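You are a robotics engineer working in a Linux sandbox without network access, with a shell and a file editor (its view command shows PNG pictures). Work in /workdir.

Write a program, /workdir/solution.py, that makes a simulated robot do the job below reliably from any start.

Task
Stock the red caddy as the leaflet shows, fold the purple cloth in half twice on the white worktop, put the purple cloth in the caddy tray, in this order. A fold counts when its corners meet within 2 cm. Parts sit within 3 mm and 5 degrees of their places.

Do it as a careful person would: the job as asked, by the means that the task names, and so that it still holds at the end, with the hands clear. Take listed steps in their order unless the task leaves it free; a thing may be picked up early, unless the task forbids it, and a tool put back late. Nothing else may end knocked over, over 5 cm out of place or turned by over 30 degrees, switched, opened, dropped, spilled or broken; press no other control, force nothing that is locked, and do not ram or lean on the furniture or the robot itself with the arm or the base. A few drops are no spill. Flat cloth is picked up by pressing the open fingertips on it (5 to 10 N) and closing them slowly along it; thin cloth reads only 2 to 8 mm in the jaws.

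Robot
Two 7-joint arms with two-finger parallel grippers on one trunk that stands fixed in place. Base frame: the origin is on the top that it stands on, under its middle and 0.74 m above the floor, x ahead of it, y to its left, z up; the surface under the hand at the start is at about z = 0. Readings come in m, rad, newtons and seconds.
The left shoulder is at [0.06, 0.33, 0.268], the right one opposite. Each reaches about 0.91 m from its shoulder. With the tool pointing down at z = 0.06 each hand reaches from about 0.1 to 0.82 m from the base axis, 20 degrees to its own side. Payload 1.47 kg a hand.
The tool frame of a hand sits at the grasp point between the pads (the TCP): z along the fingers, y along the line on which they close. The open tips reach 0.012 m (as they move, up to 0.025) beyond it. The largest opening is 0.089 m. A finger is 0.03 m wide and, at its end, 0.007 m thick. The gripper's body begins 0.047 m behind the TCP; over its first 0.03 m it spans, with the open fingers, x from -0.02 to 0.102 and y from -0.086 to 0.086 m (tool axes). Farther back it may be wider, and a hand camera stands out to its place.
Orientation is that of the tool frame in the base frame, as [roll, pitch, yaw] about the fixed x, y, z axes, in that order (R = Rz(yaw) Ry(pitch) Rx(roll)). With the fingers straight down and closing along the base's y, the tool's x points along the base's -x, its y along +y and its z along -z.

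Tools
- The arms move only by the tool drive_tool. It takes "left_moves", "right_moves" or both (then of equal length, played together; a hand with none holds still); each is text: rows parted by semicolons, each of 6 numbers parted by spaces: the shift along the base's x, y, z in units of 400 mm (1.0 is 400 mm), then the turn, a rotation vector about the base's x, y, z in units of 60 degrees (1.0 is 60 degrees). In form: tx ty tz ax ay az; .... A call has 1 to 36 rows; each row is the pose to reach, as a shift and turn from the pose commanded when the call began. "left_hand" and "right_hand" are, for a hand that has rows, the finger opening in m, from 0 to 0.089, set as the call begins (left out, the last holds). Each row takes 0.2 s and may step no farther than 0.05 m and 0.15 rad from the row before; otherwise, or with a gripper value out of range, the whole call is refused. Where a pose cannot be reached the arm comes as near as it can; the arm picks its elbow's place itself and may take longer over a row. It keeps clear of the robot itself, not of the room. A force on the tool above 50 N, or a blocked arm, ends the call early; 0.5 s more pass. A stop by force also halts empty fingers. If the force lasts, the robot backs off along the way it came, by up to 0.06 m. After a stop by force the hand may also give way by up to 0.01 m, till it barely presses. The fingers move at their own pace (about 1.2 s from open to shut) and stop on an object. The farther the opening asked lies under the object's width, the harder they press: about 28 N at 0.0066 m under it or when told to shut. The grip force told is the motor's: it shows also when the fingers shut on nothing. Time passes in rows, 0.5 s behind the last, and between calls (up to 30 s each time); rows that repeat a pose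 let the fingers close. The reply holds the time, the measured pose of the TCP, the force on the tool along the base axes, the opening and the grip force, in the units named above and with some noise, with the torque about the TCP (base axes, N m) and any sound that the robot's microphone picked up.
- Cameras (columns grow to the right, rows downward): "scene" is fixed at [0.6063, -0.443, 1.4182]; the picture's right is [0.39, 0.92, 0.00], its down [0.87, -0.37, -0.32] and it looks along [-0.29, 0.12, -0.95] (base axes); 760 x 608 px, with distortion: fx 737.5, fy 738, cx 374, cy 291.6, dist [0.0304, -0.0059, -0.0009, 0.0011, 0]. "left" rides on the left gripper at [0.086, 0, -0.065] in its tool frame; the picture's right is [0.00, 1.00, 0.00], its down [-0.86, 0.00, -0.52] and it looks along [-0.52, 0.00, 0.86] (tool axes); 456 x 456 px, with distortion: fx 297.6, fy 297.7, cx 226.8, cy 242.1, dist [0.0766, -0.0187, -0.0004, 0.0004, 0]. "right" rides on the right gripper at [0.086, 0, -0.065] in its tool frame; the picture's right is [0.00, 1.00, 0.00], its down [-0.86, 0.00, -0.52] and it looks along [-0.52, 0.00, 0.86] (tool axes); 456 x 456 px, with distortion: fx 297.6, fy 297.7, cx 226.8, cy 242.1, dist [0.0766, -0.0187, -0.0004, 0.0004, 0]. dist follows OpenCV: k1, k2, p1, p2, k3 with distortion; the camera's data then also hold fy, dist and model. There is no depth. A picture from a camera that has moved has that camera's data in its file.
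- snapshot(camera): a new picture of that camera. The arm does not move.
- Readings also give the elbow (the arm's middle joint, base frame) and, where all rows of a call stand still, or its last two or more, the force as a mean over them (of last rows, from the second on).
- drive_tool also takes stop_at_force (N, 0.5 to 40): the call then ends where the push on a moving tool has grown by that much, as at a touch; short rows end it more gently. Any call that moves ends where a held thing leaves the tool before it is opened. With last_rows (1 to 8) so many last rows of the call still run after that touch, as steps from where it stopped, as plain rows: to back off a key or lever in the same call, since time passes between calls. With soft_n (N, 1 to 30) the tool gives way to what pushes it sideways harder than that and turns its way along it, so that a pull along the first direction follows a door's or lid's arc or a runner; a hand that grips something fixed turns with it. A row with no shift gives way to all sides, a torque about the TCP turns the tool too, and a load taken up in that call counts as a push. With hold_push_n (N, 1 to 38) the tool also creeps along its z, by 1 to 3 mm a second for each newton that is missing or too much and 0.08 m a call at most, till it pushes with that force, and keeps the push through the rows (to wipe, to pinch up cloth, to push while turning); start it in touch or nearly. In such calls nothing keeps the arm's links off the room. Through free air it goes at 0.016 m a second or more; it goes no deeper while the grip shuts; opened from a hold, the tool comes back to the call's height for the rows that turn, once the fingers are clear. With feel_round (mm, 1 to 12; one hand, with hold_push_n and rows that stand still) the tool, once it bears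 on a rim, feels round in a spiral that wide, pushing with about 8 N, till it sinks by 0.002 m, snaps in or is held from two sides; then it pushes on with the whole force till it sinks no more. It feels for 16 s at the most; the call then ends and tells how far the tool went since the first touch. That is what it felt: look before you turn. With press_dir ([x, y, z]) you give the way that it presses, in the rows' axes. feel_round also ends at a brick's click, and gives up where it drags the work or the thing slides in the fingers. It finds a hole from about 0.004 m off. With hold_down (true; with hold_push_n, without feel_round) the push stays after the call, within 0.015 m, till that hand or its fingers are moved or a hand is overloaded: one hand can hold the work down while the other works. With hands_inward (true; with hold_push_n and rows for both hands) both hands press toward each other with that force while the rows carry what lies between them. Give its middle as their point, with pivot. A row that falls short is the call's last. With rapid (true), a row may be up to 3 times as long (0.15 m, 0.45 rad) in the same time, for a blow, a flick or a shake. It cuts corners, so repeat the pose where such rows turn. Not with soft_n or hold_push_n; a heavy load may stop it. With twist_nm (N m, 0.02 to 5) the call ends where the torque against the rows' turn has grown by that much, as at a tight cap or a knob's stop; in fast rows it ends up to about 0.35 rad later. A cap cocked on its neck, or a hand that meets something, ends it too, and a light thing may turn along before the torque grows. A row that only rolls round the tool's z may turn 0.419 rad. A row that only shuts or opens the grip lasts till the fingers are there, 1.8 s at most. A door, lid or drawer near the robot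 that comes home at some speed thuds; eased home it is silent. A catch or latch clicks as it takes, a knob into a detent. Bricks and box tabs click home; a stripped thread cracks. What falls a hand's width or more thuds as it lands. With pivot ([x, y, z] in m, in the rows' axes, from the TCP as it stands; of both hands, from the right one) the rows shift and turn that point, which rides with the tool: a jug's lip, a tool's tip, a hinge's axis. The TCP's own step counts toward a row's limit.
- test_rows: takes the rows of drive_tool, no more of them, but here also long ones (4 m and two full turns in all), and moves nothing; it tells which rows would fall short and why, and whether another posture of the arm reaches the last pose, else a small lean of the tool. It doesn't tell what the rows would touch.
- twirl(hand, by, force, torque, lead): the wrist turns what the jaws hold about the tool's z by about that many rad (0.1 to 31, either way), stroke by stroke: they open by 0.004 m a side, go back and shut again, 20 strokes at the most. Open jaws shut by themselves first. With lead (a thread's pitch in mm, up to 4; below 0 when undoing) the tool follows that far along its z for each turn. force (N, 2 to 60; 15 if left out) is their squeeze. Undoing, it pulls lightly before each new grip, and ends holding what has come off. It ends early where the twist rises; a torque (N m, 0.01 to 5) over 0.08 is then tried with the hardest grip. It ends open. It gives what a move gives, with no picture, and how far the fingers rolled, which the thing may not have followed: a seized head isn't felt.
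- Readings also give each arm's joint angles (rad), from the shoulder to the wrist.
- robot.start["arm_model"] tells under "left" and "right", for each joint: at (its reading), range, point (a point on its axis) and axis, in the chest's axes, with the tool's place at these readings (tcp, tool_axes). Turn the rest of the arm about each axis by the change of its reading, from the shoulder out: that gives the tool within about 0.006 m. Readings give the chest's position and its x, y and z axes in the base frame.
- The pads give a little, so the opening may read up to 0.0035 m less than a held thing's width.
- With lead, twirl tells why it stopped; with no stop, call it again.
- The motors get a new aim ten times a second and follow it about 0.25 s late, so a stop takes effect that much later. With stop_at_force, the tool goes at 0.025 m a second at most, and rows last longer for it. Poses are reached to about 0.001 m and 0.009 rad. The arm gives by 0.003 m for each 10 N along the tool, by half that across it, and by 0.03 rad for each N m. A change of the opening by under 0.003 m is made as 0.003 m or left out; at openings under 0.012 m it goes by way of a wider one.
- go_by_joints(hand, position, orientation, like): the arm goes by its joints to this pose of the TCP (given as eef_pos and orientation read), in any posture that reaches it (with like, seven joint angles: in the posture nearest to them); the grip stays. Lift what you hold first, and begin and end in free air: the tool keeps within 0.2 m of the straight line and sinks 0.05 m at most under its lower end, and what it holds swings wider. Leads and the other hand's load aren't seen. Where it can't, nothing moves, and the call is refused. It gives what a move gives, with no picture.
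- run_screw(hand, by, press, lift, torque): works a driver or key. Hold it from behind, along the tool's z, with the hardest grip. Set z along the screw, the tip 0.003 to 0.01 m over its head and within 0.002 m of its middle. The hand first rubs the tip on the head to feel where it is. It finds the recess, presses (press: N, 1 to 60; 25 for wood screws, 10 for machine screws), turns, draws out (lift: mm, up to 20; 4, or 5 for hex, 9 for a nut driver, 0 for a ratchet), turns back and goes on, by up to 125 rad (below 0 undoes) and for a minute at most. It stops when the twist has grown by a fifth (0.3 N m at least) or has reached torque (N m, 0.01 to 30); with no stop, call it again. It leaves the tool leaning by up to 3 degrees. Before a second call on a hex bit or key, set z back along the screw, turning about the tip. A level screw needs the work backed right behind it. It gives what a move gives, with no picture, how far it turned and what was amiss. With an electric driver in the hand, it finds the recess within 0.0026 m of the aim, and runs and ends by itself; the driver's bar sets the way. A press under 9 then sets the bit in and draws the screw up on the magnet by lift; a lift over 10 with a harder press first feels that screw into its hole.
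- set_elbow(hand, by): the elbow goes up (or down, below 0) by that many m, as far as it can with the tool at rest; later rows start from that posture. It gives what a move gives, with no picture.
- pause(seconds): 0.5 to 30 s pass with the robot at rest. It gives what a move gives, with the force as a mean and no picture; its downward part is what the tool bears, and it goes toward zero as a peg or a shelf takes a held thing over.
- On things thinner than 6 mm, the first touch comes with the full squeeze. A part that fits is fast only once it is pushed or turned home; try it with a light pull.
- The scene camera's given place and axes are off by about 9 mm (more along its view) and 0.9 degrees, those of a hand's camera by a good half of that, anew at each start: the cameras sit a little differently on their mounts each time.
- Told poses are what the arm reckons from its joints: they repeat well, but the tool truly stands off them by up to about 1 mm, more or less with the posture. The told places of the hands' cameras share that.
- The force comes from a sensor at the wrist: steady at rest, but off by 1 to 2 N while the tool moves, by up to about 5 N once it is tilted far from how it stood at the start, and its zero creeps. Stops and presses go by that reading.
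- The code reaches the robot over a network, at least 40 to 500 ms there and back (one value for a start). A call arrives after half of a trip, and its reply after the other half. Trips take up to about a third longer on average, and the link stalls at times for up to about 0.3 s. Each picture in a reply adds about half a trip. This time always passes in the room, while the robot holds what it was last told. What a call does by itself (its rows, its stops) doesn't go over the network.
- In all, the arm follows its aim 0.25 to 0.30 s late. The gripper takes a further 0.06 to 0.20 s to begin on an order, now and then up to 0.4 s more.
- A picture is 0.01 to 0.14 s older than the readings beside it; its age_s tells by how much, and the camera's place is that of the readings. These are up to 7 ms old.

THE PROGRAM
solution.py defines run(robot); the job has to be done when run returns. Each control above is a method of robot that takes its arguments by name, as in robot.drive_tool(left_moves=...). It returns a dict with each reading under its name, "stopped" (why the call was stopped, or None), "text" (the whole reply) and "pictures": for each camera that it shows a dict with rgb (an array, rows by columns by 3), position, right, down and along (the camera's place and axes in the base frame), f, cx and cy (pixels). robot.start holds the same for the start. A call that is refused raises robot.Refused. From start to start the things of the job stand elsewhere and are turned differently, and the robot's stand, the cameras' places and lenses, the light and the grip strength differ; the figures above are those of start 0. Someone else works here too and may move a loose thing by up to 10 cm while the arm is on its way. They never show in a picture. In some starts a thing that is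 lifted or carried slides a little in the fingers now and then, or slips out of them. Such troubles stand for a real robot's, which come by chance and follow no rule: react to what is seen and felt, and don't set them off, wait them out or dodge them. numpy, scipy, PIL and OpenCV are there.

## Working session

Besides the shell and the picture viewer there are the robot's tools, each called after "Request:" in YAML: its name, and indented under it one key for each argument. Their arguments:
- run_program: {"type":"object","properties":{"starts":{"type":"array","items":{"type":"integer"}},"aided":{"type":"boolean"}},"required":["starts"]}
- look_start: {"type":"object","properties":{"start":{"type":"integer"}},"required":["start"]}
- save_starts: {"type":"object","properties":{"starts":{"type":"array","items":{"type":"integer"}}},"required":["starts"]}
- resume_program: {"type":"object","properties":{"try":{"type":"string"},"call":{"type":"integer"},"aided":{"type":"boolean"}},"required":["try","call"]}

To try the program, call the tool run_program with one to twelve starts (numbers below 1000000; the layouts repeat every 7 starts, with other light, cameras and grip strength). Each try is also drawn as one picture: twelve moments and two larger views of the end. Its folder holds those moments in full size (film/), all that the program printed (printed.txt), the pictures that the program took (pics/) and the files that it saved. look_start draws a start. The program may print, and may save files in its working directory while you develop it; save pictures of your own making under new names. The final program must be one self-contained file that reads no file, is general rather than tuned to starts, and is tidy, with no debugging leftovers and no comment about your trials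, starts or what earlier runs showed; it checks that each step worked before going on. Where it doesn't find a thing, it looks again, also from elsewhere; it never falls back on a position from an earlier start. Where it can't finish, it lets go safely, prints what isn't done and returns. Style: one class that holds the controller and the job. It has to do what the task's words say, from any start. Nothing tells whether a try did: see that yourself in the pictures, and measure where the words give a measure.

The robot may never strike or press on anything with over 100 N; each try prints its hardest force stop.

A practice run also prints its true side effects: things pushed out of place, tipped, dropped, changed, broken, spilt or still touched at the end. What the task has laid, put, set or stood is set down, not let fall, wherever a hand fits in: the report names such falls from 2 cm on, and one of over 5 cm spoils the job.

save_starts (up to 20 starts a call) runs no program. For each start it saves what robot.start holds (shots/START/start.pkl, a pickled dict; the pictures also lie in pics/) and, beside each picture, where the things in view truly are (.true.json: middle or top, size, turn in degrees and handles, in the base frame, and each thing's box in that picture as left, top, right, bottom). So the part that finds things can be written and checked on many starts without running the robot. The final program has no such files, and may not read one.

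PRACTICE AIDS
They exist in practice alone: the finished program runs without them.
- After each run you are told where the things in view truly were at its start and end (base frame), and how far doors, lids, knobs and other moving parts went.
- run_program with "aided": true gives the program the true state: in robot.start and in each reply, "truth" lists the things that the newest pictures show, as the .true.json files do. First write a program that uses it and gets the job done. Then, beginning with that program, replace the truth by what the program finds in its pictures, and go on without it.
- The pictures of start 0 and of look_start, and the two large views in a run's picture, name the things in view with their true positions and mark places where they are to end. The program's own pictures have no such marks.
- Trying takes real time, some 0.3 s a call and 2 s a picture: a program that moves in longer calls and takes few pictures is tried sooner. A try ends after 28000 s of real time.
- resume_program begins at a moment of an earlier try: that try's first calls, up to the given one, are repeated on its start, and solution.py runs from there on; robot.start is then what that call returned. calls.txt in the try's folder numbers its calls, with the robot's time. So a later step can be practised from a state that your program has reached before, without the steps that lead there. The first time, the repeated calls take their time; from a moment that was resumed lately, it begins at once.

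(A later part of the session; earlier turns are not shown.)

```bash
cd /workdir && wc -l src/*.py && cat src/40_cloth.py
```

```text
  213 src/00_head.py
  378 src/10_vision.py
  105 src/15_cloth_vision.py
  158 src/20_motion.py
  495 src/30_stock.py
  389 src/40_cloth.py
   22 src/90_run.py
 1760 total

    # ------------------------------------------------------------ holding the cloth

    def fingers_at(self, hand, point, yaw, opening=0.0):
        """The pose with the fingertips at a point: upright, but leaning out where the arm's own column is near."""
        out = at_height(point, 0.0) - self.base(hand)
        lean = np.interp(np.linalg.norm(out) + 0.2 * point[2], (0.12, 0.2, 0.204), (23, 7, 0))
        return tipped(np.array(point, float), tool(yaw, lean, bearing(out)), opening)

    def fingertips(self, hand):
        position, axes = self.pose(hand)
        return position + axes[:, 2] * tip_reach(self.opening(hand))

    def raised(self, hand, by):
        return self.fingertips(hand) + UP * by, yaw_of(self.aim[hand][1])

    def span(self):
        return np.linalg.norm(self.fingertips("left") - self.fingertips("right"))

    def holds(self, hand):
        return 0.0007 < self.opening(hand) < 0.02

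    def wait_aside(self, hand):
        """Takes an empty hand up and out of the other's way."""
        way = 10.0 if hand == "left" else -55.0
        position = self.around(hand, way, 0.42, 0.3)
        if not self.arrived(hand, position):
            self.shift(hand, UP * max(0.16 - self.aim[hand][0][2], 0.0))
            self.swing(hand, position, tool(way))

    def fits(self, hand, position, axes):
        """Whether the arm reaches a pose, with room for the hand and with the wrist free to turn outward."""
        roll = wrap(yaw_of(axes) - bearing(position - self.base(hand))) * (1 if hand == "left" else -1)
        posts = self.obstacles() + TALL
        if hand == "left" and np.linalg.norm((position - self.base("right"))[:2]) < 0.19:
            return False
        if hand == "right" and self.holds("left"):
            other, other_axes = self.pose("left")
            posts += [(*(other + ahead * other_axes[:, 0])[:2], radius, 1.0) for ahead, radius in ((0, 0.075), (0.09, 0.04))]
        return (-85 < roll < 165 and self.posture(hand, position, axes)[1] < 0.004
                and clearance(hand_points(0.04) @ axes.T + position, posts) > 0.003)

    def hover(self, hand, position, axes, jaws):
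        """Brings an empty hand to a pose, from above."""
        start, start_axes = self.aim[hand]
        if np.linalg.norm(position - start) > 0.12 or np.linalg.norm(turn_between(start_axes, axes)) > 0.8:
            self.shift(hand, UP * max(0.13 - start[2], 0.0))
            high = at_height(position, max(position[2], 0.13))
            away = unit(at_height(high - self.pose(OTHER[hand])[0], 0.0))
            asides = (0.0 * UP, 0.05 * away, 0.05 * UP + 0.09 * unit(away + unit(at_height(start - high, 0.0))))
            if not any(self.swing(hand, high + aside, axes) for aside in asides):
                raise Trouble(f"the {hand} hand can't get over the cloth")
        above = at_height(position, max(position[2], self.aim[hand][0][2])), axes
        if self.move(hand, above, above, (position, axes), jaws=jaws, step=0.035, rest=1) \
                or not self.arrived(hand, position, 0.006):
            raise Trouble(f"the {hand} hand can't get down to the cloth")

    def press(self, hand, point, yaw, opening, push, rows):
        """Presses the fingertips on the cloth."""
        self.hover(hand, *self.fingers_at(hand, at_height(point, 0.014), yaw, opening), opening)
        self.shift(hand, -UP * 0.026, step=0.005, stop_at_force=4)
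        self.shift(hand, np.zeros(3), rest=rows, hold_push_n=push)

    def pinch(self, grips, openings=(0.04,)):
        """Presses the open fingertips on the cloth at (point, yaw) and closes them along it, through these openings.

        Returns whether every hand caught it.
        """
        for hand, (point, yaw) in grips.items():
            self.press(hand, point, yaw, openings[0], PUSH, 3)
        for width in (*openings[1:], 0.0):
            self.drive({hand: [self.aim[hand]] for hand in grips}, jaws=dict.fromkeys(grips, width),
                       rest=0 if width else 5, hold_push_n=PUSH)
        return all(self.holds(hand) for hand in grips)

    def through(self, hand, places):
        """Tool poses through places (fingertips, yaw), with others between them so that the wrist doesn't wind up."""
        poses = []
        for (start, start_yaw), (end, yaw) in zip([self.raised(hand, 0.0)] + places, places):
            before, after = (bearing(np.subtract(point, self.base(hand))) for point in (start, end))
            turned = wrap(yaw - after) - wrap(start_yaw - before) + wrap(after - before)
            poses += [self.fingers_at(hand, np.add(start, end) / 2, start_yaw + turned / 2),
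                      self.fingers_at(hand, end, yaw)]
        return poses

    def tow(self, poses, step, rest):
        """Takes the hands that hold the cloth through poses, together."""
        if self.drive(poses, step=step, rest=rest) or not all(self.holds(hand) for hand in poses):
            raise Trouble("the cloth slipped out of a hand")
        if not all(self.arrived(hand, way[-1][0], 0.01) for hand, way in poses.items()):
            raise Trouble("the hands could not carry the cloth all the way")

    def carry(self, ways, step=0.02, rest=1):
        """Takes the fingertips that hold the cloth through places (point, yaw)."""
        self.tow({hand: self.through(hand, places) for hand, places in ways.items()}, step, rest)

    def carry_between(self, middles, span, **options):
        """Carries the cloth between both hands, which face outward and keep `span` apart along y."""
        half = heading(90) * span / 2
        self.carry({"left": [(middle + half, 90) for middle in middles],
                    "right": [(middle - half, -90) for middle in middles]}, **options)

    def release(self, hands, opening=0.04):
        """Opens the fingers and draws them back."""
        self.drive({hand: [self.aim[hand]] for hand in hands}, jaws=dict.fromkeys(hands, opening))
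        self.drive({hand: [(self.aim[hand][0] - 0.08 * self.aim[hand][1][:, 2], self.aim[hand][1])] for hand in hands},
                   step=0.02)

    # ------------------------------------------------------------ spreading the cloth

    def view_cloth(self, expected=-0.24):
        """The cloth from above, through the right hand's camera, from as many places along y as it takes."""
        views = []
        others = (-0.44, -0.65) if self.holds("left") else (-0.44, -0.24, -0.05, 0.1, -0.65)
        for y in (expected, *(y for y in others if y != expected)):
            self.shift("right", UP * max(0.13 - self.aim["right"][0][2], 0.0), jaws=JAWS_OPEN)
            if self.swing("right", np.array([0.3, y, 0.27]), tool(0, -8)):
                views.append(self.look("right"))
                plan = cloth_plan(views)
                if plan is not None and np.mean(plan.hidden) < 0.03:
                    return plan
        return cloth_plan(views) if views else None

    def way_in(self, hand, point, yaw):
        """A yaw near this one, or else its opposite, that lets the hand pinch upright at a point; or None."""
        ways = yaw + np.array([0, -10, 10, -20, 20, 180]) if point[0] < WORKTOP[1][0] - 0.02 else ()
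        return next((way for way in ways if self.fits(hand, *tipped(point, tool(way)))), None)

    def best_tip(self, plan, hand, toward, weight=2.0):
        """Of the tips that a hand gets at, one that is like a corner and far toward a bearing; or None."""
        def cost(tip):
            return (np.interp(tip.shares[1], (0.1, 0.21, 0.29, 0.5), (0.2, 0, 0, 0.8)) - weight * tip.at @ heading(toward)
                    + sum(0.3 * nearness(np.linalg.norm(tip.at - at), 0.03) for at in self.tried))

        for tip in sorted(tips_of(plan) if plan else [], key=cost):
            if (hand == "right" or tip.at[1] < -0.075) \
                    and self.way_in(hand, tip.at - 0.03 * tip.out, bearing(tip.out)) is not None:
                return tip
        return None

    def take_tip(self, hand, seen):
        """Looks at a tip from straight above and pinches it."""
        if seen is None:
            raise Trouble(f"the {hand} hand gets at no tip of the cloth")
        self.tried.append(seen.at)
        for side in bearing(seen.out) + np.array([0, 45, -45, 90, -90, 135, -135, 180]):
            over = at_height(seen.at + 0.015 * heading(side), 0.16) - tool(side) @ CAMERA_AT, tool(side)
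            if self.fits(hand, *over):
                self.hover(hand, *over, 0.06)
                break
        plan = cloth_plan([self.look(hand)])
        tips = [tip for tip in (tips_of(plan) if plan else []) if np.linalg.norm(tip.at - seen.at) < 0.035]
        if not tips:
            raise Trouble("the cloth is not where it was")
        tip = min(tips, key=lambda tip: tip.shares.sum() + 3 * np.linalg.norm(tip.at - seen.at))
        for depth in (0.009, 0.014, 0.02):
            point, yaw, opening = bite_of(plan, tip, depth)
            way = self.way_in(hand, point, yaw)
            if way is not None:
                if self.pinch({hand: (point, way)}, [opening]):
                    return
                self.release([hand], opening)
        raise Trouble("the cloth could not be pinched")

    def take_flank(self, plan):
        """Pinches the cloth with the right hand a little short of the end opposite the left hand, and to one side."""
        held = at_height(self.fingertips("left"), 0.0)
        end = plan.outline[np.linalg.norm(plan.outline - held, axis=1).argmax()]
        flanks = plan.outline[np.abs(np.linalg.norm(plan.outline - end, axis=1) - 0.075) < 0.001]
        for at in sorted(flanks, key=lambda at: -abs(np.cross(at - held, unit(end - held))[2])):
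            out = outward(plan, at)
            way = self.way_in("right", at - 0.012 * out, bearing(out))
            if way is not None and self.pinch({"right": (at - 0.012 * out, way)}):
                return
        raise Trouble("the cloth's side could not be pinched")

    def lay_alone(self, hand):
        """Lets the cloth hang from one hand and lays it along the worktop, so that its lowest corner trails."""
        point, yaw = self.raised(hand, max(0.2 - self.fingertips(hand)[2], 0.0))
        middle = np.array([0.3, -0.2, max(point[2], 0.25)])
        self.tow({hand: [tipped(point, self.aim[hand][1]), self.fingers_at(hand, middle, yaw)]}, 0.03, 0)
        roll = np.clip(wrap(yaw - bearing(middle - self.base(hand))), -60, 60)
        way = [(np.array([0.325, y, z]), bearing((0.325, y, 0.0) - self.base(hand)) + roll) for y, z in TRAIL[hand]]
        self.carry({hand: way[:1]}, 0.03, rest=6)
        self.carry({hand: way[1:]}, 0.02)
        self.release([hand])

    def stretch(self):
        """Lifts the cloth in both hands and draws them apart till it is taut; returns their distance."""
        def tension():
            return (self.state["right_ft_force"][1] - self.state["left_ft_force"][1]) / 2

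        span = np.clip(0.255, self.span() - 0.05, self.span() - 0.005)
        self.carry({hand: [self.raised(hand, 0.05)] for hand in HANDS}, rest=0)
        self.carry_between([(0.3, -0.1 - span / 2, 0.34)], span, step=0.025, rest=5)
        slack = tension()
        while span < 0.425 and tension() < slack + 0.7:
            span += 0.006
            self.carry_between([(0.3, -0.1 - span / 2, 0.34)], span, rest=2)
        return span - 0.008

    def lay_out(self, span):
        """Lays the cloth down toward the worktop's edge and a little over it, if it proves to hang by a whole side."""
        y = -0.083 - span / 2
        way = [(x, y, z) for x, z in LAY]
        self.carry_between([(0.3, y, 0.33), way[0]], span, step=0.03, rest=6)
        self.carry_between(way[1:4], span, step=0.018)
        laid = plan_grid((LAY[2][0] - 0.055, y - 0.13), (LAY[2][0] - 0.01, y + 0.12), 0.005, 0.002)
        if purple_share([self.look(hand) for hand in HANDS], laid) < 0.95:
            return False
        self.carry_between(way[4:], span, rest=2)
        self.release(HANDS)
        return True

    def draw_over_edge(self, span, y, *ends):
        """Lowers the hanging cloth before the worktop and draws it back over the edge, which smooths it."""
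        high = (0.435, max(y, -0.135 - span / 2), self.fingertips("left")[2])
        self.carry_between([high, (0.435, y, 0.097)], span, rest=2)
        self.carry_between([(x, y, z) for x, z in ((0.39, 0.057), (0.33, 0.022), *ends)], span, step=0.012, rest=2)

    def take_second(self):
        """Pinches the cloth beside the left hand with the right one; returns whether it got a corner within a side."""
        plan = self.view_cloth()
        if plan is None:
            raise Trouble("the cloth was not found")
        tip = self.best_tip(plan, "right", -20)
        if tip is not None and tip.shares[1] < CORNER and np.linalg.norm((tip.at - self.fingertips("left"))[:2]) < 0.33:
            self.take_tip("right", tip)
            return True
        self.take_flank(plan)
        return False

    def spread(self, plan, stage):
        """Takes the cloth a step nearer to lying flat; returns the stage that it should have reached by that.

        A heap that shows no corner is trailed out long. Held at one end and off its diagonal, the cloth lies down
        with a neighbouring corner standing out alone. Held by neighbouring corners, it lies down flat.
        """
        tip = self.best_tip(plan, "left", 60)
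        corner = tip is not None and tip.shares[1] < CORNER and stage in ("found", "laid", "rough", "drawn")
        if not corner and (tip is None or tip.at[1] - plan.outline[:, 1].min() < 0.27 or stage == "strip"):
            self.take_tip("right", self.best_tip(plan, "right", 90, 8.0))
            self.lay_alone("right")
            return "heap"
        self.wait_aside("right")
        self.take_tip("left", tip)
        self.carry({"left": [self.raised("left", 0.03), ((0.35, -0.12, 0.05), 10)]}, 0.015)
        pair, span = self.take_second(), self.stretch()
        if stage == "found" and pair and 0.25 < span < 0.305 and self.lay_out(span):
            return "laid"
        if not pair or span > 0.305:
            self.draw_over_edge(span, -0.135 - span / 2, (0.17, 0.005))
            self.release(["right"])
            self.take_tip("right", self.best_tip(self.view_cloth(), "right", 20, 6.0))
            span = self.stretch()
        self.draw_over_edge(span, -0.15 - max(span, 0.28) / 2, *DRAW_ON)
        self.release(HANDS)
        return "drawn" if 0.255 < span < 0.305 else "rough"

    # ------------------------------------------------------------ folding the cloth

    def flatten(self, corners):
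        """Presses the curl out of the spread cloth's two near corners."""
        for hand, corner, inward in (("right", corners[0], 45), ("left", corners[1], -45)):
            self.press(hand, corner + 0.016 * heading(inward), 0 if hand == "right" else 45, 0.0, 8, 10)
            self.release([hand], 0.0)
            self.wait_aside(hand)

    def lift_by_midline(self, left, right, turns, openings):
        """Pinches the cloth at both ends of a line, the hands in these turns, and lifts it till its halves hang together."""
        way = unit(left - right)
        grips = {"left": (left - 0.013 * way, bearing(way)), "right": (right + 0.013 * way, bearing(-way))}
        for hands in turns:
            if not self.pinch({hand: grips[hand] for hand in hands}, openings):
                self.release(HANDS)
                raise Trouble("the cloth's edge could not be pinched")
        self.carry({hand: [self.raised(hand, 0.166)] for hand in HANDS}, 0.018, rest=2)
        return self.span()

    def fold_first(self, hem, beyond, extra):
        """Lifts the spread cloth by its middle and draws it back onto the worktop over the edge.

        The middle is measured from a hem's left and right corner toward places beyond them on the cloth's sides.
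        """
        half = np.linalg.norm(hem[0] - hem[1]) / 2 + extra
        span = self.lift_by_midline(*(hem + half * unit(beyond - hem)), [["right"], ["left"]], [0.04])
        self.draw_over_edge(span, -0.235, (0.25, 0.005))
        self.release(HANDS)

    def fold_second(self, corners):
        """Lifts the strip by its middle and lays it down toward the caddy.

        Both hands close at once and slowly, so that both layers rise into one ridge. The left hand, which has the
        open edges, leans and runs ahead, so that it draws their corners even.
        """
        self.wait_aside("right")
        span = self.lift_by_midline(corners[2:].mean(0), corners[:2].mean(0), [HANDS], SLOWLY)
        poses = {hand: [] for hand in HANDS}
        for x, y, z, lean, ahead in LANDING:
            point = np.array([x, y, z])
            poses["left"].append(tipped(point, tool(0, lean, 90)))
            poses["right"].append(self.fingers_at("right", point - span * heading(ahead), 180))
        self.tow({hand: way[:1] for hand, way in poses.items()}, 0.02, 4)
        self.tow({hand: way[1:] for hand, way in poses.items()}, 0.012, 2)
        self.release(HANDS, 0.022)

    def stow(self, corners):
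        """Draws the folded cloth by its crease over the caddy's wall into the tray."""
        way = unit(corners[1] + corners[2] - corners[0] - corners[3])
        point = corners[1:3].mean(0) - 0.005 * way
        if not self.pinch({"right": (point, bearing(way) - 90)}):
            raise Trouble("the folded cloth could not be pinched")
        self.carry({"right": [(on_caddy(self.caddy, *place), self.caddy[2] + yaw) for place, yaw in (
            ((0.165, -0.17, 0.087), 10), ((0.145, -0.11, 0.092), 10), ((0.145, -0.04, 0.057), 0),
            ((0.148, 0.03, 0.027), 0), ((0.148, 0.085, 0.011), 0))]}, step=0.012, rest=2)
        self.release(["right"], 0.035)

    def in_tray(self, corners):
        across_row, along_row, _ = np.transpose((corners - at_height(self.caddy, 0.0)) @ tool(self.caddy[2]))
        return np.all((across_row > TRAY[0]) & (across_row < TRAY[1]) & (np.abs(along_row) < TRAY[3]))

    def put_down(self):
        """After a mishap: lays what the hands still hold of the cloth on the worktop."""
        for _ in range(3):
            self.drive({hand: [self.aim[hand]] for hand in HANDS}, rest=3)
            holding = [hand for hand in HANDS if self.holds(hand)]
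            try:
                if len(holding) == 2:
                    span = self.span()
                    self.carry({hand: [self.raised(hand, max(0.15 - self.fingertips(hand)[2], 0.0))] for hand in HANDS})
                    self.carry_between([(0.3, -0.14 - span / 2, 0.2), (0.21, -0.14 - span / 2, 0.02)], span)
                    return self.release(HANDS)
                for hand in HANDS:
                    if hand not in holding:
                        self.release([hand], JAWS_OPEN)
                        self.wait_aside(hand)
                return self.lay_alone(*holding) if holding else None
            except Trouble as trouble:
                print(f"Trying again: {trouble}")
        self.drive({hand: [(at_height(self.aim[hand][0], 0.1), self.aim[hand][1])] for hand in holding}, step=0.02)
        self.release(holding)

    def next_step(self, plan, stage):
        """Takes the step that the cloth's shape calls for; returns the stage that it should have reached by that."""
        if stage in ("square", "stowed"):
            corners = oblong(plan, (0.151, 0.168), (0.151, 0.168), 0.0075 if stage == "square" else 0.012)
            if corners is not None and self.in_tray(corners):
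                return "done"
            if corners is not None:
                self.stow(corners)
                return "stowed"
        elif stage == "strip":
            corners = oblong(plan, (0.145, 0.168), (0.3, 0.325))
            if corners is not None:
                self.fold_second(corners)
                return "square"
        elif stage == "drawn":
            corners = oblong(far_part(plan), (0.165, 0.2), (0.288, 0.325), 0.012)
            if corners is not None and plan.outline[:, 0].max() < WORKTOP[1][0] - 0.003:
                corners = at_outline(far_part(plan), corners)
                self.fold_first(corners[[2, 3]], corners[[1, 0]], 0.0)
                return "strip"
        elif stage in ("found", "laid"):
            corners = oblong(plan, (0.19, 0.25), (0.3, 0.325))
            if corners is not None:
                self.flatten(corners)
                self.fold_first(corners[[1, 0]], corners[[2, 3]], 0.002)
                return "strip"
        return self.spread(plan, stage)

    def fold_and_stow(self, stage="found"):
        """Looks at the cloth before every step, till it lies folded in the tray."""
        failed, self.tried = False, []
        for _ in range(60):
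            self.wait_aside("left")
            plan = self.view_cloth({"stowed": 0.1, "drawn": -0.3, "rough": -0.3}.get(stage, -0.24))
            if plan is None:
                raise Trouble("the cloth was not found")
            try:
                stage, failed, self.tried = self.next_step(plan, stage), False, []
            except Trouble as trouble:
                print(f"Trying again: {trouble}")
                if failed or any(self.holds(hand) for hand in HANDS):
                    stage = "heap"
                failed = True
                self.put_down()
            if stage == "done":
                return
        raise Trouble("the cloth could not be folded and laid in the tray")
```

```bash
cd /workdir && cat src/90_run.py && cat dev/p11.py && cat dev/f11.py && cat mk.sh mkf.sh
```

```text
    # ------------------------------------------------------------ the job

    def prepare(self):
        for hand, other in zip(HANDS, HANDS[::-1]):
            self.park(other)
            self.calibrate(hand)

    def run(self):
        steps = [(self.prepare, "find the caddy"), (self.stock, "stock the caddy"),
                 (self.fold_and_stow, "fold the cloth twice and put it in the tray")]
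        for done, (step, _) in enumerate(steps):
            try:
                step()
            except (Trouble, self.robot.Refused) as trouble:
                print(f"Giving up: {trouble}. Not done: {'; '.join(words for _, words in steps[done:])}.")
                return
        print("Done: the caddy is stocked, and the folded cloth lies in its tray.")


def run(robot):
    Job(robot).run()
BASE=1257
KINDS=[dict(w2=0.052),dict(w2=0.056),dict(w2=0.06),dict(w2=0.064),dict(w2=0.07),dict(w2=0.056,dy2=-0.002),dict(w2=0.06,dy2=-0.002),dict(w2=0.064,dy2=-0.002),
dict(w2=0.052,dy2=-0.002),dict(w2=0.056,s=0.0),dict(w2=0.06,w=0.036,s=0.0),dict(w2=0.056,quick=1)]
import os,re
class Done(Exception): pass
def schedule(w):
    out=[w,w-0.0035]
    while out[-1]>0.0195: out.append(out[-1]-min(0.003+0.001*len(out),0.007))
    return [x for x in out if x>0.015]+[0.012]
def run(robot):
    n=int(re.search(r'start(\d+)',os.getcwd()).group(1)); P=dict(kind='side',s=0.3,w=0.0415,dy=0.0,pre=0.0,push=PUSH,w2=0.04,s2=0.0,hands2=HANDS,dy2=0.0,quick=0); P.update(KINDS[(n-BASE)//7])
    spy=Spy(robot); j=Job(spy); spy.limit=1100; print('KIND',KINDS[(n-BASE)//7])
    ctrace(j,spy)
    def st2():
        j.survey(wide=False)
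        for attempt in range(5):
            try:
                if attempt: j.free_hand(PARTS[0]); j.survey(wide=True)
                j.stock_part(PARTS[0]); break
            except Trouble as e: print('stock',e)
        j.stocked=list(PARTS); j.loose={}
        print('STOCKED',spy.last['time_s'],'real %.0f'%(time.time()-spy.t0),{h:[np.round(j.white[h],1).tolist(),np.round(j.mount[h],5).tolist(),np.round(j.caddy,5).tolist()] for h in HANDS})
    j.stock=st2
    def sh(tag): spy.tag=tag; ys(spy,'F2 s%d '%spy.n+tag+' w %.1f %.1f'%(j.opening('left')*1000,j.opening('right')*1000))
    if P['kind']=='scoop':
        doe=j.draw_over_edge
        j.draw_over_edge=lambda span,y,*ends: doe(span,y,*([(0.228,0.005)] if ends==((0.25,0.005),) else ends))
    def fold_second(c):
        j.wait_aside('right')
        t=np.array(spy.truth['purple cloth']['own_corners']); print('F2 strip y',np.round(t[:,1]*1000,1),'x',np.round(t[:,0]*1000).astype(int),'seen',np.round(c[[3,2,0,1],1]*1000,1))
        along=unit(c[2]-c[3]); left=c[2:].mean(0)+P['dy']*along; right=c[:2].mean(0); way=unit(left-right); ws=schedule(P['w']); yaw=0
        if P['kind']=='side':
            j.press('left',left-0.013*way,bearing(way),ws[0],P['push'],3); j.press('right',right+0.013*way,bearing(-way),ws[0],P['push'],3)
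            if P['pre']: j.drive({h:[(j.aim[h][0]-along*P['pre'],j.aim[h][1])] for h in HANDS},step=0.003,hold_push_n=P['push']); sh('pre')
            for a,b in zip(ws,ws[1:]+[0.0]):
                j.drive({h:[(j.aim[h][0]-along*P['s']*(a-max(b,0.012)),j.aim[h][1])] for h in HANDS},jaws=dict.fromkeys(HANDS,b),rest=0 if b else 5,hold_push_n=P['push'])
            sh('first'); H=P['hands2']; ws=schedule(P['w2'])
            j.drive({h:[(j.aim[h][0]+UP*0.006+along*P['dy2'],j.aim[h][1])] for h in H})
            if P['quick']: ws=[ws[0],0.044,0.03,0.016]
            j.drive({h:[j.aim[h]] for h in H},jaws=dict.fromkeys(H,ws[0])); sh('open')
            for h in H: j.shift(h,-UP*0.015,step=0.005,stop_at_force=4); j.shift(h,np.zeros(3),rest=3,hold_push_n=P['push'])
            for a,b in zip(ws,ws[1:]+[0.0]):
                j.drive({h:[(j.aim[h][0]-along*P['s2']*(a-max(b,0.012)),j.aim[h][1])] for h in H},jaws=dict.fromkeys(H,b),rest=0 if b else 5,hold_push_n=P['push'])
        else:
            yaw=-90; R=tool(bearing(way)-90,P['tilt'],bearing(way)); p=left+way*(0.006-ws[0]/2)
            pose=lambda z:(at_height(p,z)-R[:,2]*tip_reach(ws[0]),R)
            j.hover('left',*pose(0.018),ws[0]); j.shift('left',-UP*0.026,step=0.005,stop_at_force=4); j.shift('left',np.zeros(3),rest=3,hold_push_n=P['push']); sh('down')
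            for a,b in zip(ws,ws[1:]+[0.0]): j.shift('left',-way*P['s']*(a-max(b,0.012)),jaws=b,rest=0 if b else 5,hold_push_n=P['push'])
            sh('scooped')
            tip=j.fingertips('left'); R2=tool(bearing(way)-90,18,bearing(way)); j.move('left',(at_height(tip,0.006)-R2[:,2]*0.025,R2),rest=1)
            j.pinch({'right':(right+0.016*way,bearing(-way))},SLOWLY)
        sh('shut')
        j.drive({h:[(j.aim[h][0]+UP*(0.169-j.fingertips(h)[2]),j.aim[h][1])] if yaw else j.through(h,[j.raised(h,0.166)]) for h in HANDS},step=0.018,rest=2); sh('hang'); span=j.span()
        poses={h:[] for h in HANDS}
        for x,y,z,lean,ahead in P.get('landing',LANDING):
            point=np.array([x,y,z]); poses['left'].append(tipped(point,tool(yaw,lean,70 if yaw else 90))); poses['right'].append(j.fingers_at('right',point-span*heading(ahead),180))
        j.tow({h:w[:1] for h,w in poses.items()},0.02,4)
        j.tow({h:w[1:] for h,w in poses.items()},0.012,2)
        j.release(HANDS,0.022); j.wait_aside('left'); j.view_cloth(); ys(spy,'F2 end','right'); raise Done
    def fs(c):
        try: fold_second(c)
        except Trouble as e: print('F2 TROUBLE',e); raise Done
    j.fold_second=fs
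    sp=j.spread; cnt=[0]
    def sp2(*a):
        cnt[0]+=1
        if cnt[0]>1: print('LOST'); raise Done
        return sp(*a)
    j.spread=sp2
    try: j.run()
    except Done: pass
    except TimeoutError as e: print('GAVE UP',e)
    except Exception:
        import traceback; print('CRASH',traceback.format_exc())
    print('real %.0f'%(time.time()-spy.t0))
#!/bin/bash
cat "$@" > /workdir/solution.py
#!/bin/bash
cd /workdir; ./mk.sh src/*.py dev/model.py dev/cals.py dev/dbg.py dev/cl.py "$@"; python3 -c "import solution"
```

```bash
cd /workdir && cat src/00_head.py src/20_motion.py
```

```text
"""Stocks the caddy, folds the cloth in half twice and lays it in the caddy's tray."""
from types import SimpleNamespace

import cv2
import numpy as np
from scipy import ndimage
from scipy.optimize import least_squares
from scipy.sparse import coo_matrix, csgraph
from scipy.spatial.distance import cdist
from scipy.spatial.transform import Rotation

HANDS = ("left", "right")
OTHER = {"left": "right", "right": "left"}
UP = np.array([0.0, 0.0, 1.0])

# The kit in the leaflet's order. `profile` is a part's outline as (radius, height) from foot to top, `lines`
# the circles that show on it, `paint` its colours as (colour, from, to), `grip` its width in the jaws, `depth`
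# how far under its top it is taken, `seat` its socket's place along the caddy's row, `ring` that socket's rim.
CAN = dict(profile=[(0.024, 0.0), (0.026, 0.0018), (0.026, 0.098), (0.025, 0.102), (0.025, 0.130), (0.021, 0.134)],
           lines=[(0.026, 0.0958), (0.026, 0.0995), (0.025, 0.102)], grip=0.052, depth=0.024, ring=0.029)
PARTS = [
    SimpleNamespace(name="cleaner can", paint=[("blue", 0.0, 0.094), ("blue", 0.1, 0.13)], seat=-0.0985, **CAN),
    SimpleNamespace(name="dye can", paint=[("red", 0.0, 0.094), ("red", 0.1, 0.13)], seat=-0.0375, **CAN),
    SimpleNamespace(name="developer can", paint=[("white", 0.0, 0.094), ("white", 0.1, 0.13)], seat=0.0615, **CAN),
    SimpleNamespace(name="lamp", paint=[("yellow", 0.0, 0.068), ("black", 0.076, 0.104)], seat=0.012,
                    profile=[(0.0138, 0.0), (0.0138, 0.077), (0.017, 0.077), (0.017, 0.101), (0.014, 0.104)],
                    lines=[(0.017, 0.077)], grip=0.034, depth=0.009, ring=0.017),
    SimpleNamespace(name="crayon", paint=[("green", 0.0, 0.068), ("white", 0.072, 0.086)], seat=0.1095,
                    profile=[(0.012, 0.0), (0.012, 0.0675), (0.009, 0.071), (0.008, 0.071), (0.008, 0.082), (0.004, 0.086)],
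                    lines=[(0.008, 0.071)], grip=0.024, depth=0.005, ring=0.015),
]
HUES = {"red": (-22, 16, 0.35), "yellow": (28, 64, 0.45), "green": (85, 170, 0.25),
        "blue": (190, 236, 0.3), "purple": (243, 305, 0.16)}    # from hue, to hue, least saturation
RIM_Z = 0.0415          # the sockets' rims, above the worktop
FLOOR_Z = 0.004         # the floor of the sockets and of the tray
CLOTH = 0.31            # the cloth's side
CORNER = 0.345          # no more than this share of a small disc round a corner is cloth
HEAP_Z = 0.062          # the crumpled cloth is no higher than this
TRAY = (0.039, 0.257, -0.130, 0.130)    # the tray in the caddy's own axes, from the middle of the row
# Upright posts (x, y, radius, top) that the hand keeps off: the mast's bracket, and what stands taller.
BRACKET = (0.045, 0.0, 0.03, 0.104)
TALL = [(-0.005, 0.0, 0.03, 1.0), (0.06, 0.33, 0.055, 1.0), (0.06, -0.33, 0.055, 1.0)] + [
    (-0.14, y, 0.06, 0.3) for y in np.arange(-0.45, 0.0, 0.05)]
WORKTOP = ((-0.15, -0.885), (0.407, 0.405))     # the part of the robot's worktop that the hands get at
JAWS_OPEN = 0.089
PUSH = 6.5              # how hard the fingertips press on cloth
LAY = ((0.18, 0.33), (0.185, 0.28), (0.25, 0.21), (0.33, 0.12), (0.41, 0.045), (0.475, 0.008))
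DRAW_ON = ((0.22, 0.025), (0.17, 0.095), (0.17, 0.02))
TRAIL = {"left": ((-0.11, 0.44), (-0.2, 0.3), (-0.3, 0.012)), "right": ((-0.1, 0.45), (-0.25, 0.32), (-0.58, 0.012))}
LANDING = ((0.382, -0.36, 0.16, 30, 0), (0.382, -0.33, 0.12, 32, 0), (0.38, -0.28, 0.075, 35, 0),
           (0.375, -0.24, 0.042, 35, 1), (0.371, -0.21, 0.024, 35, 2.3), (0.366, -0.175, 0.012, 35, 4))
SLOWLY = (0.0415, 0.038, 0.033, 0.027, 0.02, 0.012)
GIVE = 0.0003           # how far the arm gives along the tool, for each newton
CAMERA_AT = np.array([0.086, 0.0, -0.065])                                       # in the tool frame
CAMERA_AXES = np.array([[0, 1, 0], [-0.8556, 0, -0.5177], [-0.5177, 0, 0.8556]])  # right, down, along


class Trouble(Exception):
    """A step did not work out."""


# ---------------------------------------------------------------- geometry

def unit(v):
    v = np.asarray(v, float)
    return v / np.maximum(np.linalg.norm(v, axis=-1, keepdims=True), 1e-12)


def heading(degrees):
    return np.array([np.cos(np.radians(degrees)), np.sin(np.radians(degrees)), 0.0])


def bearing(v):
    return float(np.degrees(np.arctan2(v[1], v[0])))


def wrap(degrees):
    return (degrees + 180.0) % 360.0 - 180.0


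def yaw_of(axes):
    """The way that the tool's camera side faces, whatever its lean."""
    return bearing(np.cross(axes[:, 1], -UP))


def at_height(p, z):
    return np.array([p[0], p[1], z], float)


def turn(vector):
    return Rotation.from_rotvec(vector).as_matrix()


def turn_between(axes, target):
    return Rotation.from_matrix(target @ axes.T).as_rotvec()


def tool(yaw, lean=0.0, toward=None):
    """Fingers down with the camera's side toward `yaw`, the wrist leaning toward `toward` (degrees)."""
    upright = np.column_stack([heading(yaw), heading(yaw - 90.0), -UP])
    return turn(np.radians(lean) * heading((yaw if toward is None else toward) + 90.0)) @ upright


def aimed(eye, target, side):
    """The tool pose that has its camera at `eye`, looking at `target`, the picture's top toward `side`."""
    along = unit(np.asarray(target, float) - eye)
    right = unit(np.cross(along, heading(side)))
    axes = Rotation.from_matrix(np.column_stack([right, np.cross(along, right), along]) @ CAMERA_AXES).as_matrix()
    return eye - axes @ CAMERA_AT, axes


def tip_reach(opening):
    """How far the fingertips stand beyond the grasp point."""
    return 0.025 - 0.013 * (opening / JAWS_OPEN) ** 2.3


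def tipped(point, axes, opening=0.0):
    """The tool pose that has the fingertips' lowest edge at a point."""
    return point - axes @ (0.015 * np.clip(-axes[2, 0] / 0.1, -1, 1), 0.0, tip_reach(opening)), axes


def hand_boxes(opening):
    """The hand as boxes (low corner, high corner) in the tool frame; the first six are the fingers."""
    half, tip = opening / 2, tip_reach(opening)
    finger = [((-0.016, half, tip - 0.02), (0.016, half + 0.009, tip)),
              ((-0.016, half, tip - 0.044), (0.016, half + 0.014, tip - 0.02)),
              ((-0.018, half, -0.06), (0.018, half + 0.04, tip - 0.044))]
    other = [((a[0], -b[1], a[2]), (b[0], -a[1], b[2])) for a, b in finger]
    body = [((-0.025, -0.052, -0.17), (0.036, 0.052, -0.047)),
            ((-0.06, -0.03, -0.12), (-0.025, 0.03, -0.085)),
            ((0.036, -0.02, -0.12), (0.112, 0.02, -0.062))]
    return np.array(finger + other + body)


def hand_points(opening):
    """Points spread through the hand, in the tool frame."""
    points = []
    for low, high in hand_boxes(opening):
        ticks = [np.linspace(a, b, int((b - a) / step) + 2) for a, b, step in zip(low, high, (0.006, 0.006, 0.015))]
        points.append(np.stack(np.meshgrid(*ticks), -1).reshape(-1, 3))
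    return np.vstack(points)


def clearance(points, posts):
    """The least distance, up to 2 cm, from the points to upright posts (x, y, radius, top)."""
    posts = np.reshape(posts, (-1, 4))
    gaps = [0.02]
    for top in np.unique(posts[:, 3]):
        low, some = points[points[:, 2] < top + 0.02], posts[posts[:, 3] == top]
        gaps.append(np.maximum(cdist(low[:, :2], some[:, :2]) - some[:, 2], low[:, 2:] - top).min(initial=0.02))
    return min(gaps)


def nearness(distance, within):
    """1 at no distance, falling smoothly to 0 at `within`."""
    return np.clip(1 - distance / within, 0.0, None) ** 2


def cheapest_way(grid, cost, start, goal):
    """A smooth line over a grid of places, from start to goal, along which the cost sums up least."""
    places, index = grid.reshape(-1, 3), np.arange(cost.size).reshape(cost.shape)
    pairs = [(index[1:], index[:-1]), (index[:, 1:], index[:, :-1]),
             (index[1:, 1:], index[:-1, :-1]), (index[1:, :-1], index[:-1, 1:])]
    one, other = (np.concatenate([pair[k].ravel() for pair in pairs]) for k in (0, 1))
    weights = np.linalg.norm(places[one] - places[other], axis=1) * (cost.flat[one] + cost.flat[other])
    first, last = (np.linalg.norm((places - end)[:, :2], axis=1).argmin() for end in (start, goal))
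    toward = csgraph.dijkstra(coo_matrix((weights, (one, other)), (cost.size, cost.size)), False, last, True)[1]
    cells = [first]
    while cells[-1] != last:
        cells.append(toward[cells[-1]])
    return np.vstack([start, ndimage.gaussian_filter1d(places[cells], 2, axis=0, mode="nearest")[2:-2], goal])


def height_of(part):
    return part.profile[-1][1]


def radius_at(part, height):
    radii, heights = np.transpose(part.profile)
    return np.interp(height, heights, radii, left=0.0, right=0.0)


def above_rim(part):
    """What shows of a seated part, as a part of its own that stands on the rim."""
    cut = RIM_Z - FLOOR_Z
    return SimpleNamespace(
        profile=[(radius_at(part, cut), 0.0)] + [(radius, z - cut) for radius, z in part.profile if z > cut],
        lines=[(radius, z - cut) for radius, z in part.lines],
        paint=[(colour, max(low - cut, 0.0), high - cut) for colour, low, high in part.paint])


def posts_of(part, foot, axis=UP):
    """Upright posts that together cover a part."""
    if axis[2] > 0.98:
        return [(foot[0], foot[1], radius, foot[2] + top) for radius, top in part.profile[1:]]
    middles = foot + np.outer(np.linspace(0.1, 0.9, 6) * height_of(part), axis)
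    return [(x, y, part.grip * 0.6, z + part.grip / 2) for x, y, z in middles]


def part_points(part, foot, axis):
    """Points round a part's foot and top."""
    first = unit(np.cross(axis, UP if abs(axis[2]) < 0.7 else heading(0)))
    angles = np.radians(np.arange(0, 360, 30))[:, None]
    circle = part.grip / 2 * (np.cos(angles) * first + np.sin(angles) * np.cross(axis, first))
    return np.vstack([foot + share * height_of(part) * axis + circle for share in (0.0, 0.5, 1.0)])


def on_caddy(caddy, across, along, z):
    """A point given in the caddy's own axes; `caddy` is (x, y, yaw) of the middle of its row."""
    return at_height(caddy, z) + np.multiply.outer(across, heading(caddy[2])) \
        + np.multiply.outer(along, heading(caddy[2] + 90.0))


class Job:
    """Drives the two arms through the whole job."""

    def __init__(self, robot):
        self.robot = robot
        self.state = robot.start
        self.arms = robot.start["arm_model"]
        self.chest = np.array(robot.start["chest position"], float)
        self.aim = {hand: self.pose(hand) for hand in HANDS}
        self.mount = {hand: np.zeros(6) for hand in HANDS}
        self.caddy = None
        self.white = {hand: np.full(3, 200.0) for hand in HANDS}
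        self.loose = {}
        self.held = None
        self.tried = []
        self.heap = []
        self.stocked = []

    # ------------------------------------------------------------ the arms

    def pose(self, hand):
        return (np.array(self.state[hand + "_eef_pos"], float),
                Rotation.from_euler("xyz", self.state[hand + "_orientation"]).as_matrix())

    def opening(self, hand):
        return self.state[hand + "_width"]

    def base(self, hand):
        return at_height(self.chest + self.arms[hand]["point"][0], 0.0)

    def around(self, hand, degrees, radius, z):
        return at_height(self.base(hand) + radius * heading(degrees), z)

    def chain(self, hand, angles):
        """The tool's pose and every joint's point and axis at these joint angles."""
        arm = self.arms[hand]
        axes, shift, points, lines = np.eye(3), np.zeros(3), [], []
        for point, axis, change in zip(arm["point"], unit(arm["axis"]), np.subtract(angles, arm["at"])):
            points.append(axes @ (self.chest + point) + shift)
            lines.append(axes @ axis)
            step = turn(lines[-1] * change)
            axes, shift = step @ axes, step @ (shift - points[-1]) + points[-1]
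        return (axes @ (self.chest + arm["tcp"]) + shift, axes @ np.transpose(arm["tool_axes"]),
                np.array(points), np.array(lines))

    def posture(self, hand, position, axes):
        """Joint angles with the elbow up for a tool pose, and how far they miss it."""
        limits = np.array(self.arms[hand]["range"])
        sign = np.sign(self.arms[hand]["axis"][0][2])
        way = bearing(position - 0.247 * axes[:, 2] - self.base(hand))
        roll = wrap(way - yaw_of(axes))
        angles = np.array([np.radians(way) * sign, -0.3, 0.0, 2.0, 0.0, 1.4, np.radians(roll) * sign])
        for _ in range(60):
            now, now_axes, points, lines = self.chain(hand, angles)
            miss = np.r_[position - now, 0.3 * turn_between(now_axes, axes), -0.3 * angles[2]]
            if np.linalg.norm(miss) < 3e-4:
                break
            slope = np.vstack([np.cross(lines, now - points).T, 0.3 * lines.T, 0.3 * np.eye(7)[2]])
            step = np.linalg.solve(slope.T @ slope + 1e-4 * np.eye(7), slope.T @ miss)
            angles = np.clip(angles + step * min(1.0, 0.5 / np.abs(step).max()), limits[:, 0], limits[:, 1])
        return angles, float(np.linalg.norm(miss))

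    def rows_text(self, hand, poses):
        start, start_axes = self.aim[hand]
        rows, before = [], np.zeros(3)
        for position, axes in poses:
            vector = turn_between(start_axes, axes)
            before = min(vector, vector - 2 * np.pi * unit(vector), key=lambda v: np.linalg.norm(v - before))
            rows.append(" ".join(f"{v:.5f}" for v in np.r_[(position - start) / 0.4, before / np.radians(60)]))
        return "; ".join(rows)

    def reaches(self, hand, *poses):
        reply = self.robot.test_rows(**{hand + "_moves": self.rows_text(hand, poses)})
        return "short" not in reply["text"]

    def drive(self, ways, step=0.045, jaws=None, rest=0, **options):
        """Takes each hand through its poses, together; returns why the motion was stopped, if it was."""
        rows = {hand: [self.aim[hand]] for hand in ways}
        for goals in zip(*ways.values()):
            legs = {}
            for hand, (position, axes) in zip(ways, goals):
                start, start_axes = rows[hand][-1]
                legs[hand] = (start, position - start, start_axes, turn_between(start_axes, axes))
            count = max(1, *(int(np.ceil(max(np.linalg.norm(shift) / step, np.linalg.norm(vector) / 0.14)))
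                             for _, shift, _, vector in legs.values()))
            for hand, (start, shift, start_axes, vector) in legs.items():
                rows[hand] += [(start + shift * s, turn(vector * s) @ start_axes)
                               for s in np.arange(1, count + 1) / count]
        rows = {hand: poses[1:] + poses[-1:] * rest for hand, poses in rows.items()}
        for first in range(0, len(next(iter(rows.values()))), 36):
            call = {hand + "_moves": self.rows_text(hand, poses[first:first + 36]) for hand, poses in rows.items()}
            call.update({hand + "_hand": float(width) for hand, width in (jaws or {}).items()})
            self.state = self.robot.drive_tool(**call, **options)
            astray = "out of reach" in self.state["text"] or self.state["stopped"]
            for hand, poses in rows.items():
                self.aim[hand] = poses[first:first + 36][-1]
                if astray or "hold_push_n" in options or not self.arrived(hand, self.aim[hand][0], 0.008):
                    position, axes = self.pose(hand)
                    give = 0.0 if astray else GIVE * self.state[hand + "_ft_force"][2]
                    self.aim[hand] = position - UP * give, axes
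            if astray:
                break
        return self.state["stopped"]

    def move(self, hand, *poses, jaws=None, **options):
        return self.drive({hand: poses}, jaws=None if jaws is None else {hand: jaws}, **options)

    def shift(self, hand, by, **options):
        return self.move(hand, (self.aim[hand][0] + by, self.aim[hand][1]), **options)

    def set_jaws(self, hand, width):
        return self.move(hand, self.aim[hand], jaws=width)

    def arrived(self, hand, position, within=0.004):
        return np.linalg.norm(self.pose(hand)[0] - position) < within

    def swing(self, hand, position, axes):
        """Goes by the joints, through free air, into the elbow-up posture for this pose."""
        like = self.posture(hand, position, axes)[0]
        try:
            self.state = self.robot.go_by_joints(
                hand=hand, position=position.tolist(), like=like.tolist(),
                orientation=Rotation.from_matrix(axes).as_euler("xyz").tolist())
        except self.robot.Refused:
            return False
        there = not self.state["stopped"] and self.arrived(hand, position)
        self.aim[hand] = (position, axes) if there else self.pose(hand)
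        return there

    def along(self, hand, line, axes, step):
        """Even poses along a line, seen from above, that come to `axes` without winding up the wrist."""
        start, start_axes = self.aim[hand]
        rolls = [wrap(yaw_of(a) - bearing(p - self.base(hand))) for p, a in ((start, start_axes), (line[-1], axes))]
        leans = [turn_between(tool(0), turn(-np.radians(yaw_of(a)) * UP) @ a) for a in (start_axes, axes)]
        covered = np.r_[0.0, np.cumsum(np.linalg.norm(np.diff(line[:, :2], axis=0), axis=1) + 1e-6)]
        count = int(max(covered[-1] / step, abs(rolls[1] - rolls[0]) / 7, np.linalg.norm(leans[1] - leans[0]) / 0.12))
        poses = []
        for s in np.arange(1, count + 1) / (count + 1):
            position = np.array([np.interp(s * covered[-1], covered, line[:, 0]),
                                 np.interp(s * covered[-1], covered, line[:, 1]), np.interp(s, (0, 1), line[[0, -1], 2])])
            yaw = bearing(position - self.base(hand)) + np.interp(s, (0, 1), rolls)
            poses.append((position, turn(np.radians(yaw) * UP) @ turn(leans[0] + s * (leans[1] - leans[0])) @ tool(0)))
        return poses + [(line[-1], axes)]

    def park(self, hand):
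        """Turns an arm straight out to its own side, where it is least in the other's way."""
        way = 90.0 if hand == "left" else -90.0
        return self.swing(hand, self.around(hand, way, 0.52, 0.32), tool(way))

    def look(self, hand):
        """A new picture from a hand's camera, with the camera's corrected place."""
        picture = self.robot.snapshot(camera=hand)["pictures"][hand]
        return view_of(picture, self.mount[hand], self.opening(hand), self.white[hand])

    def look_from(self, hand, eye, target, side):
        """A view from this place, or None if the arm can't get its camera there."""
        return self.look(hand) if self.swing(hand, *aimed(np.array(eye, float), target, side)) else None
```

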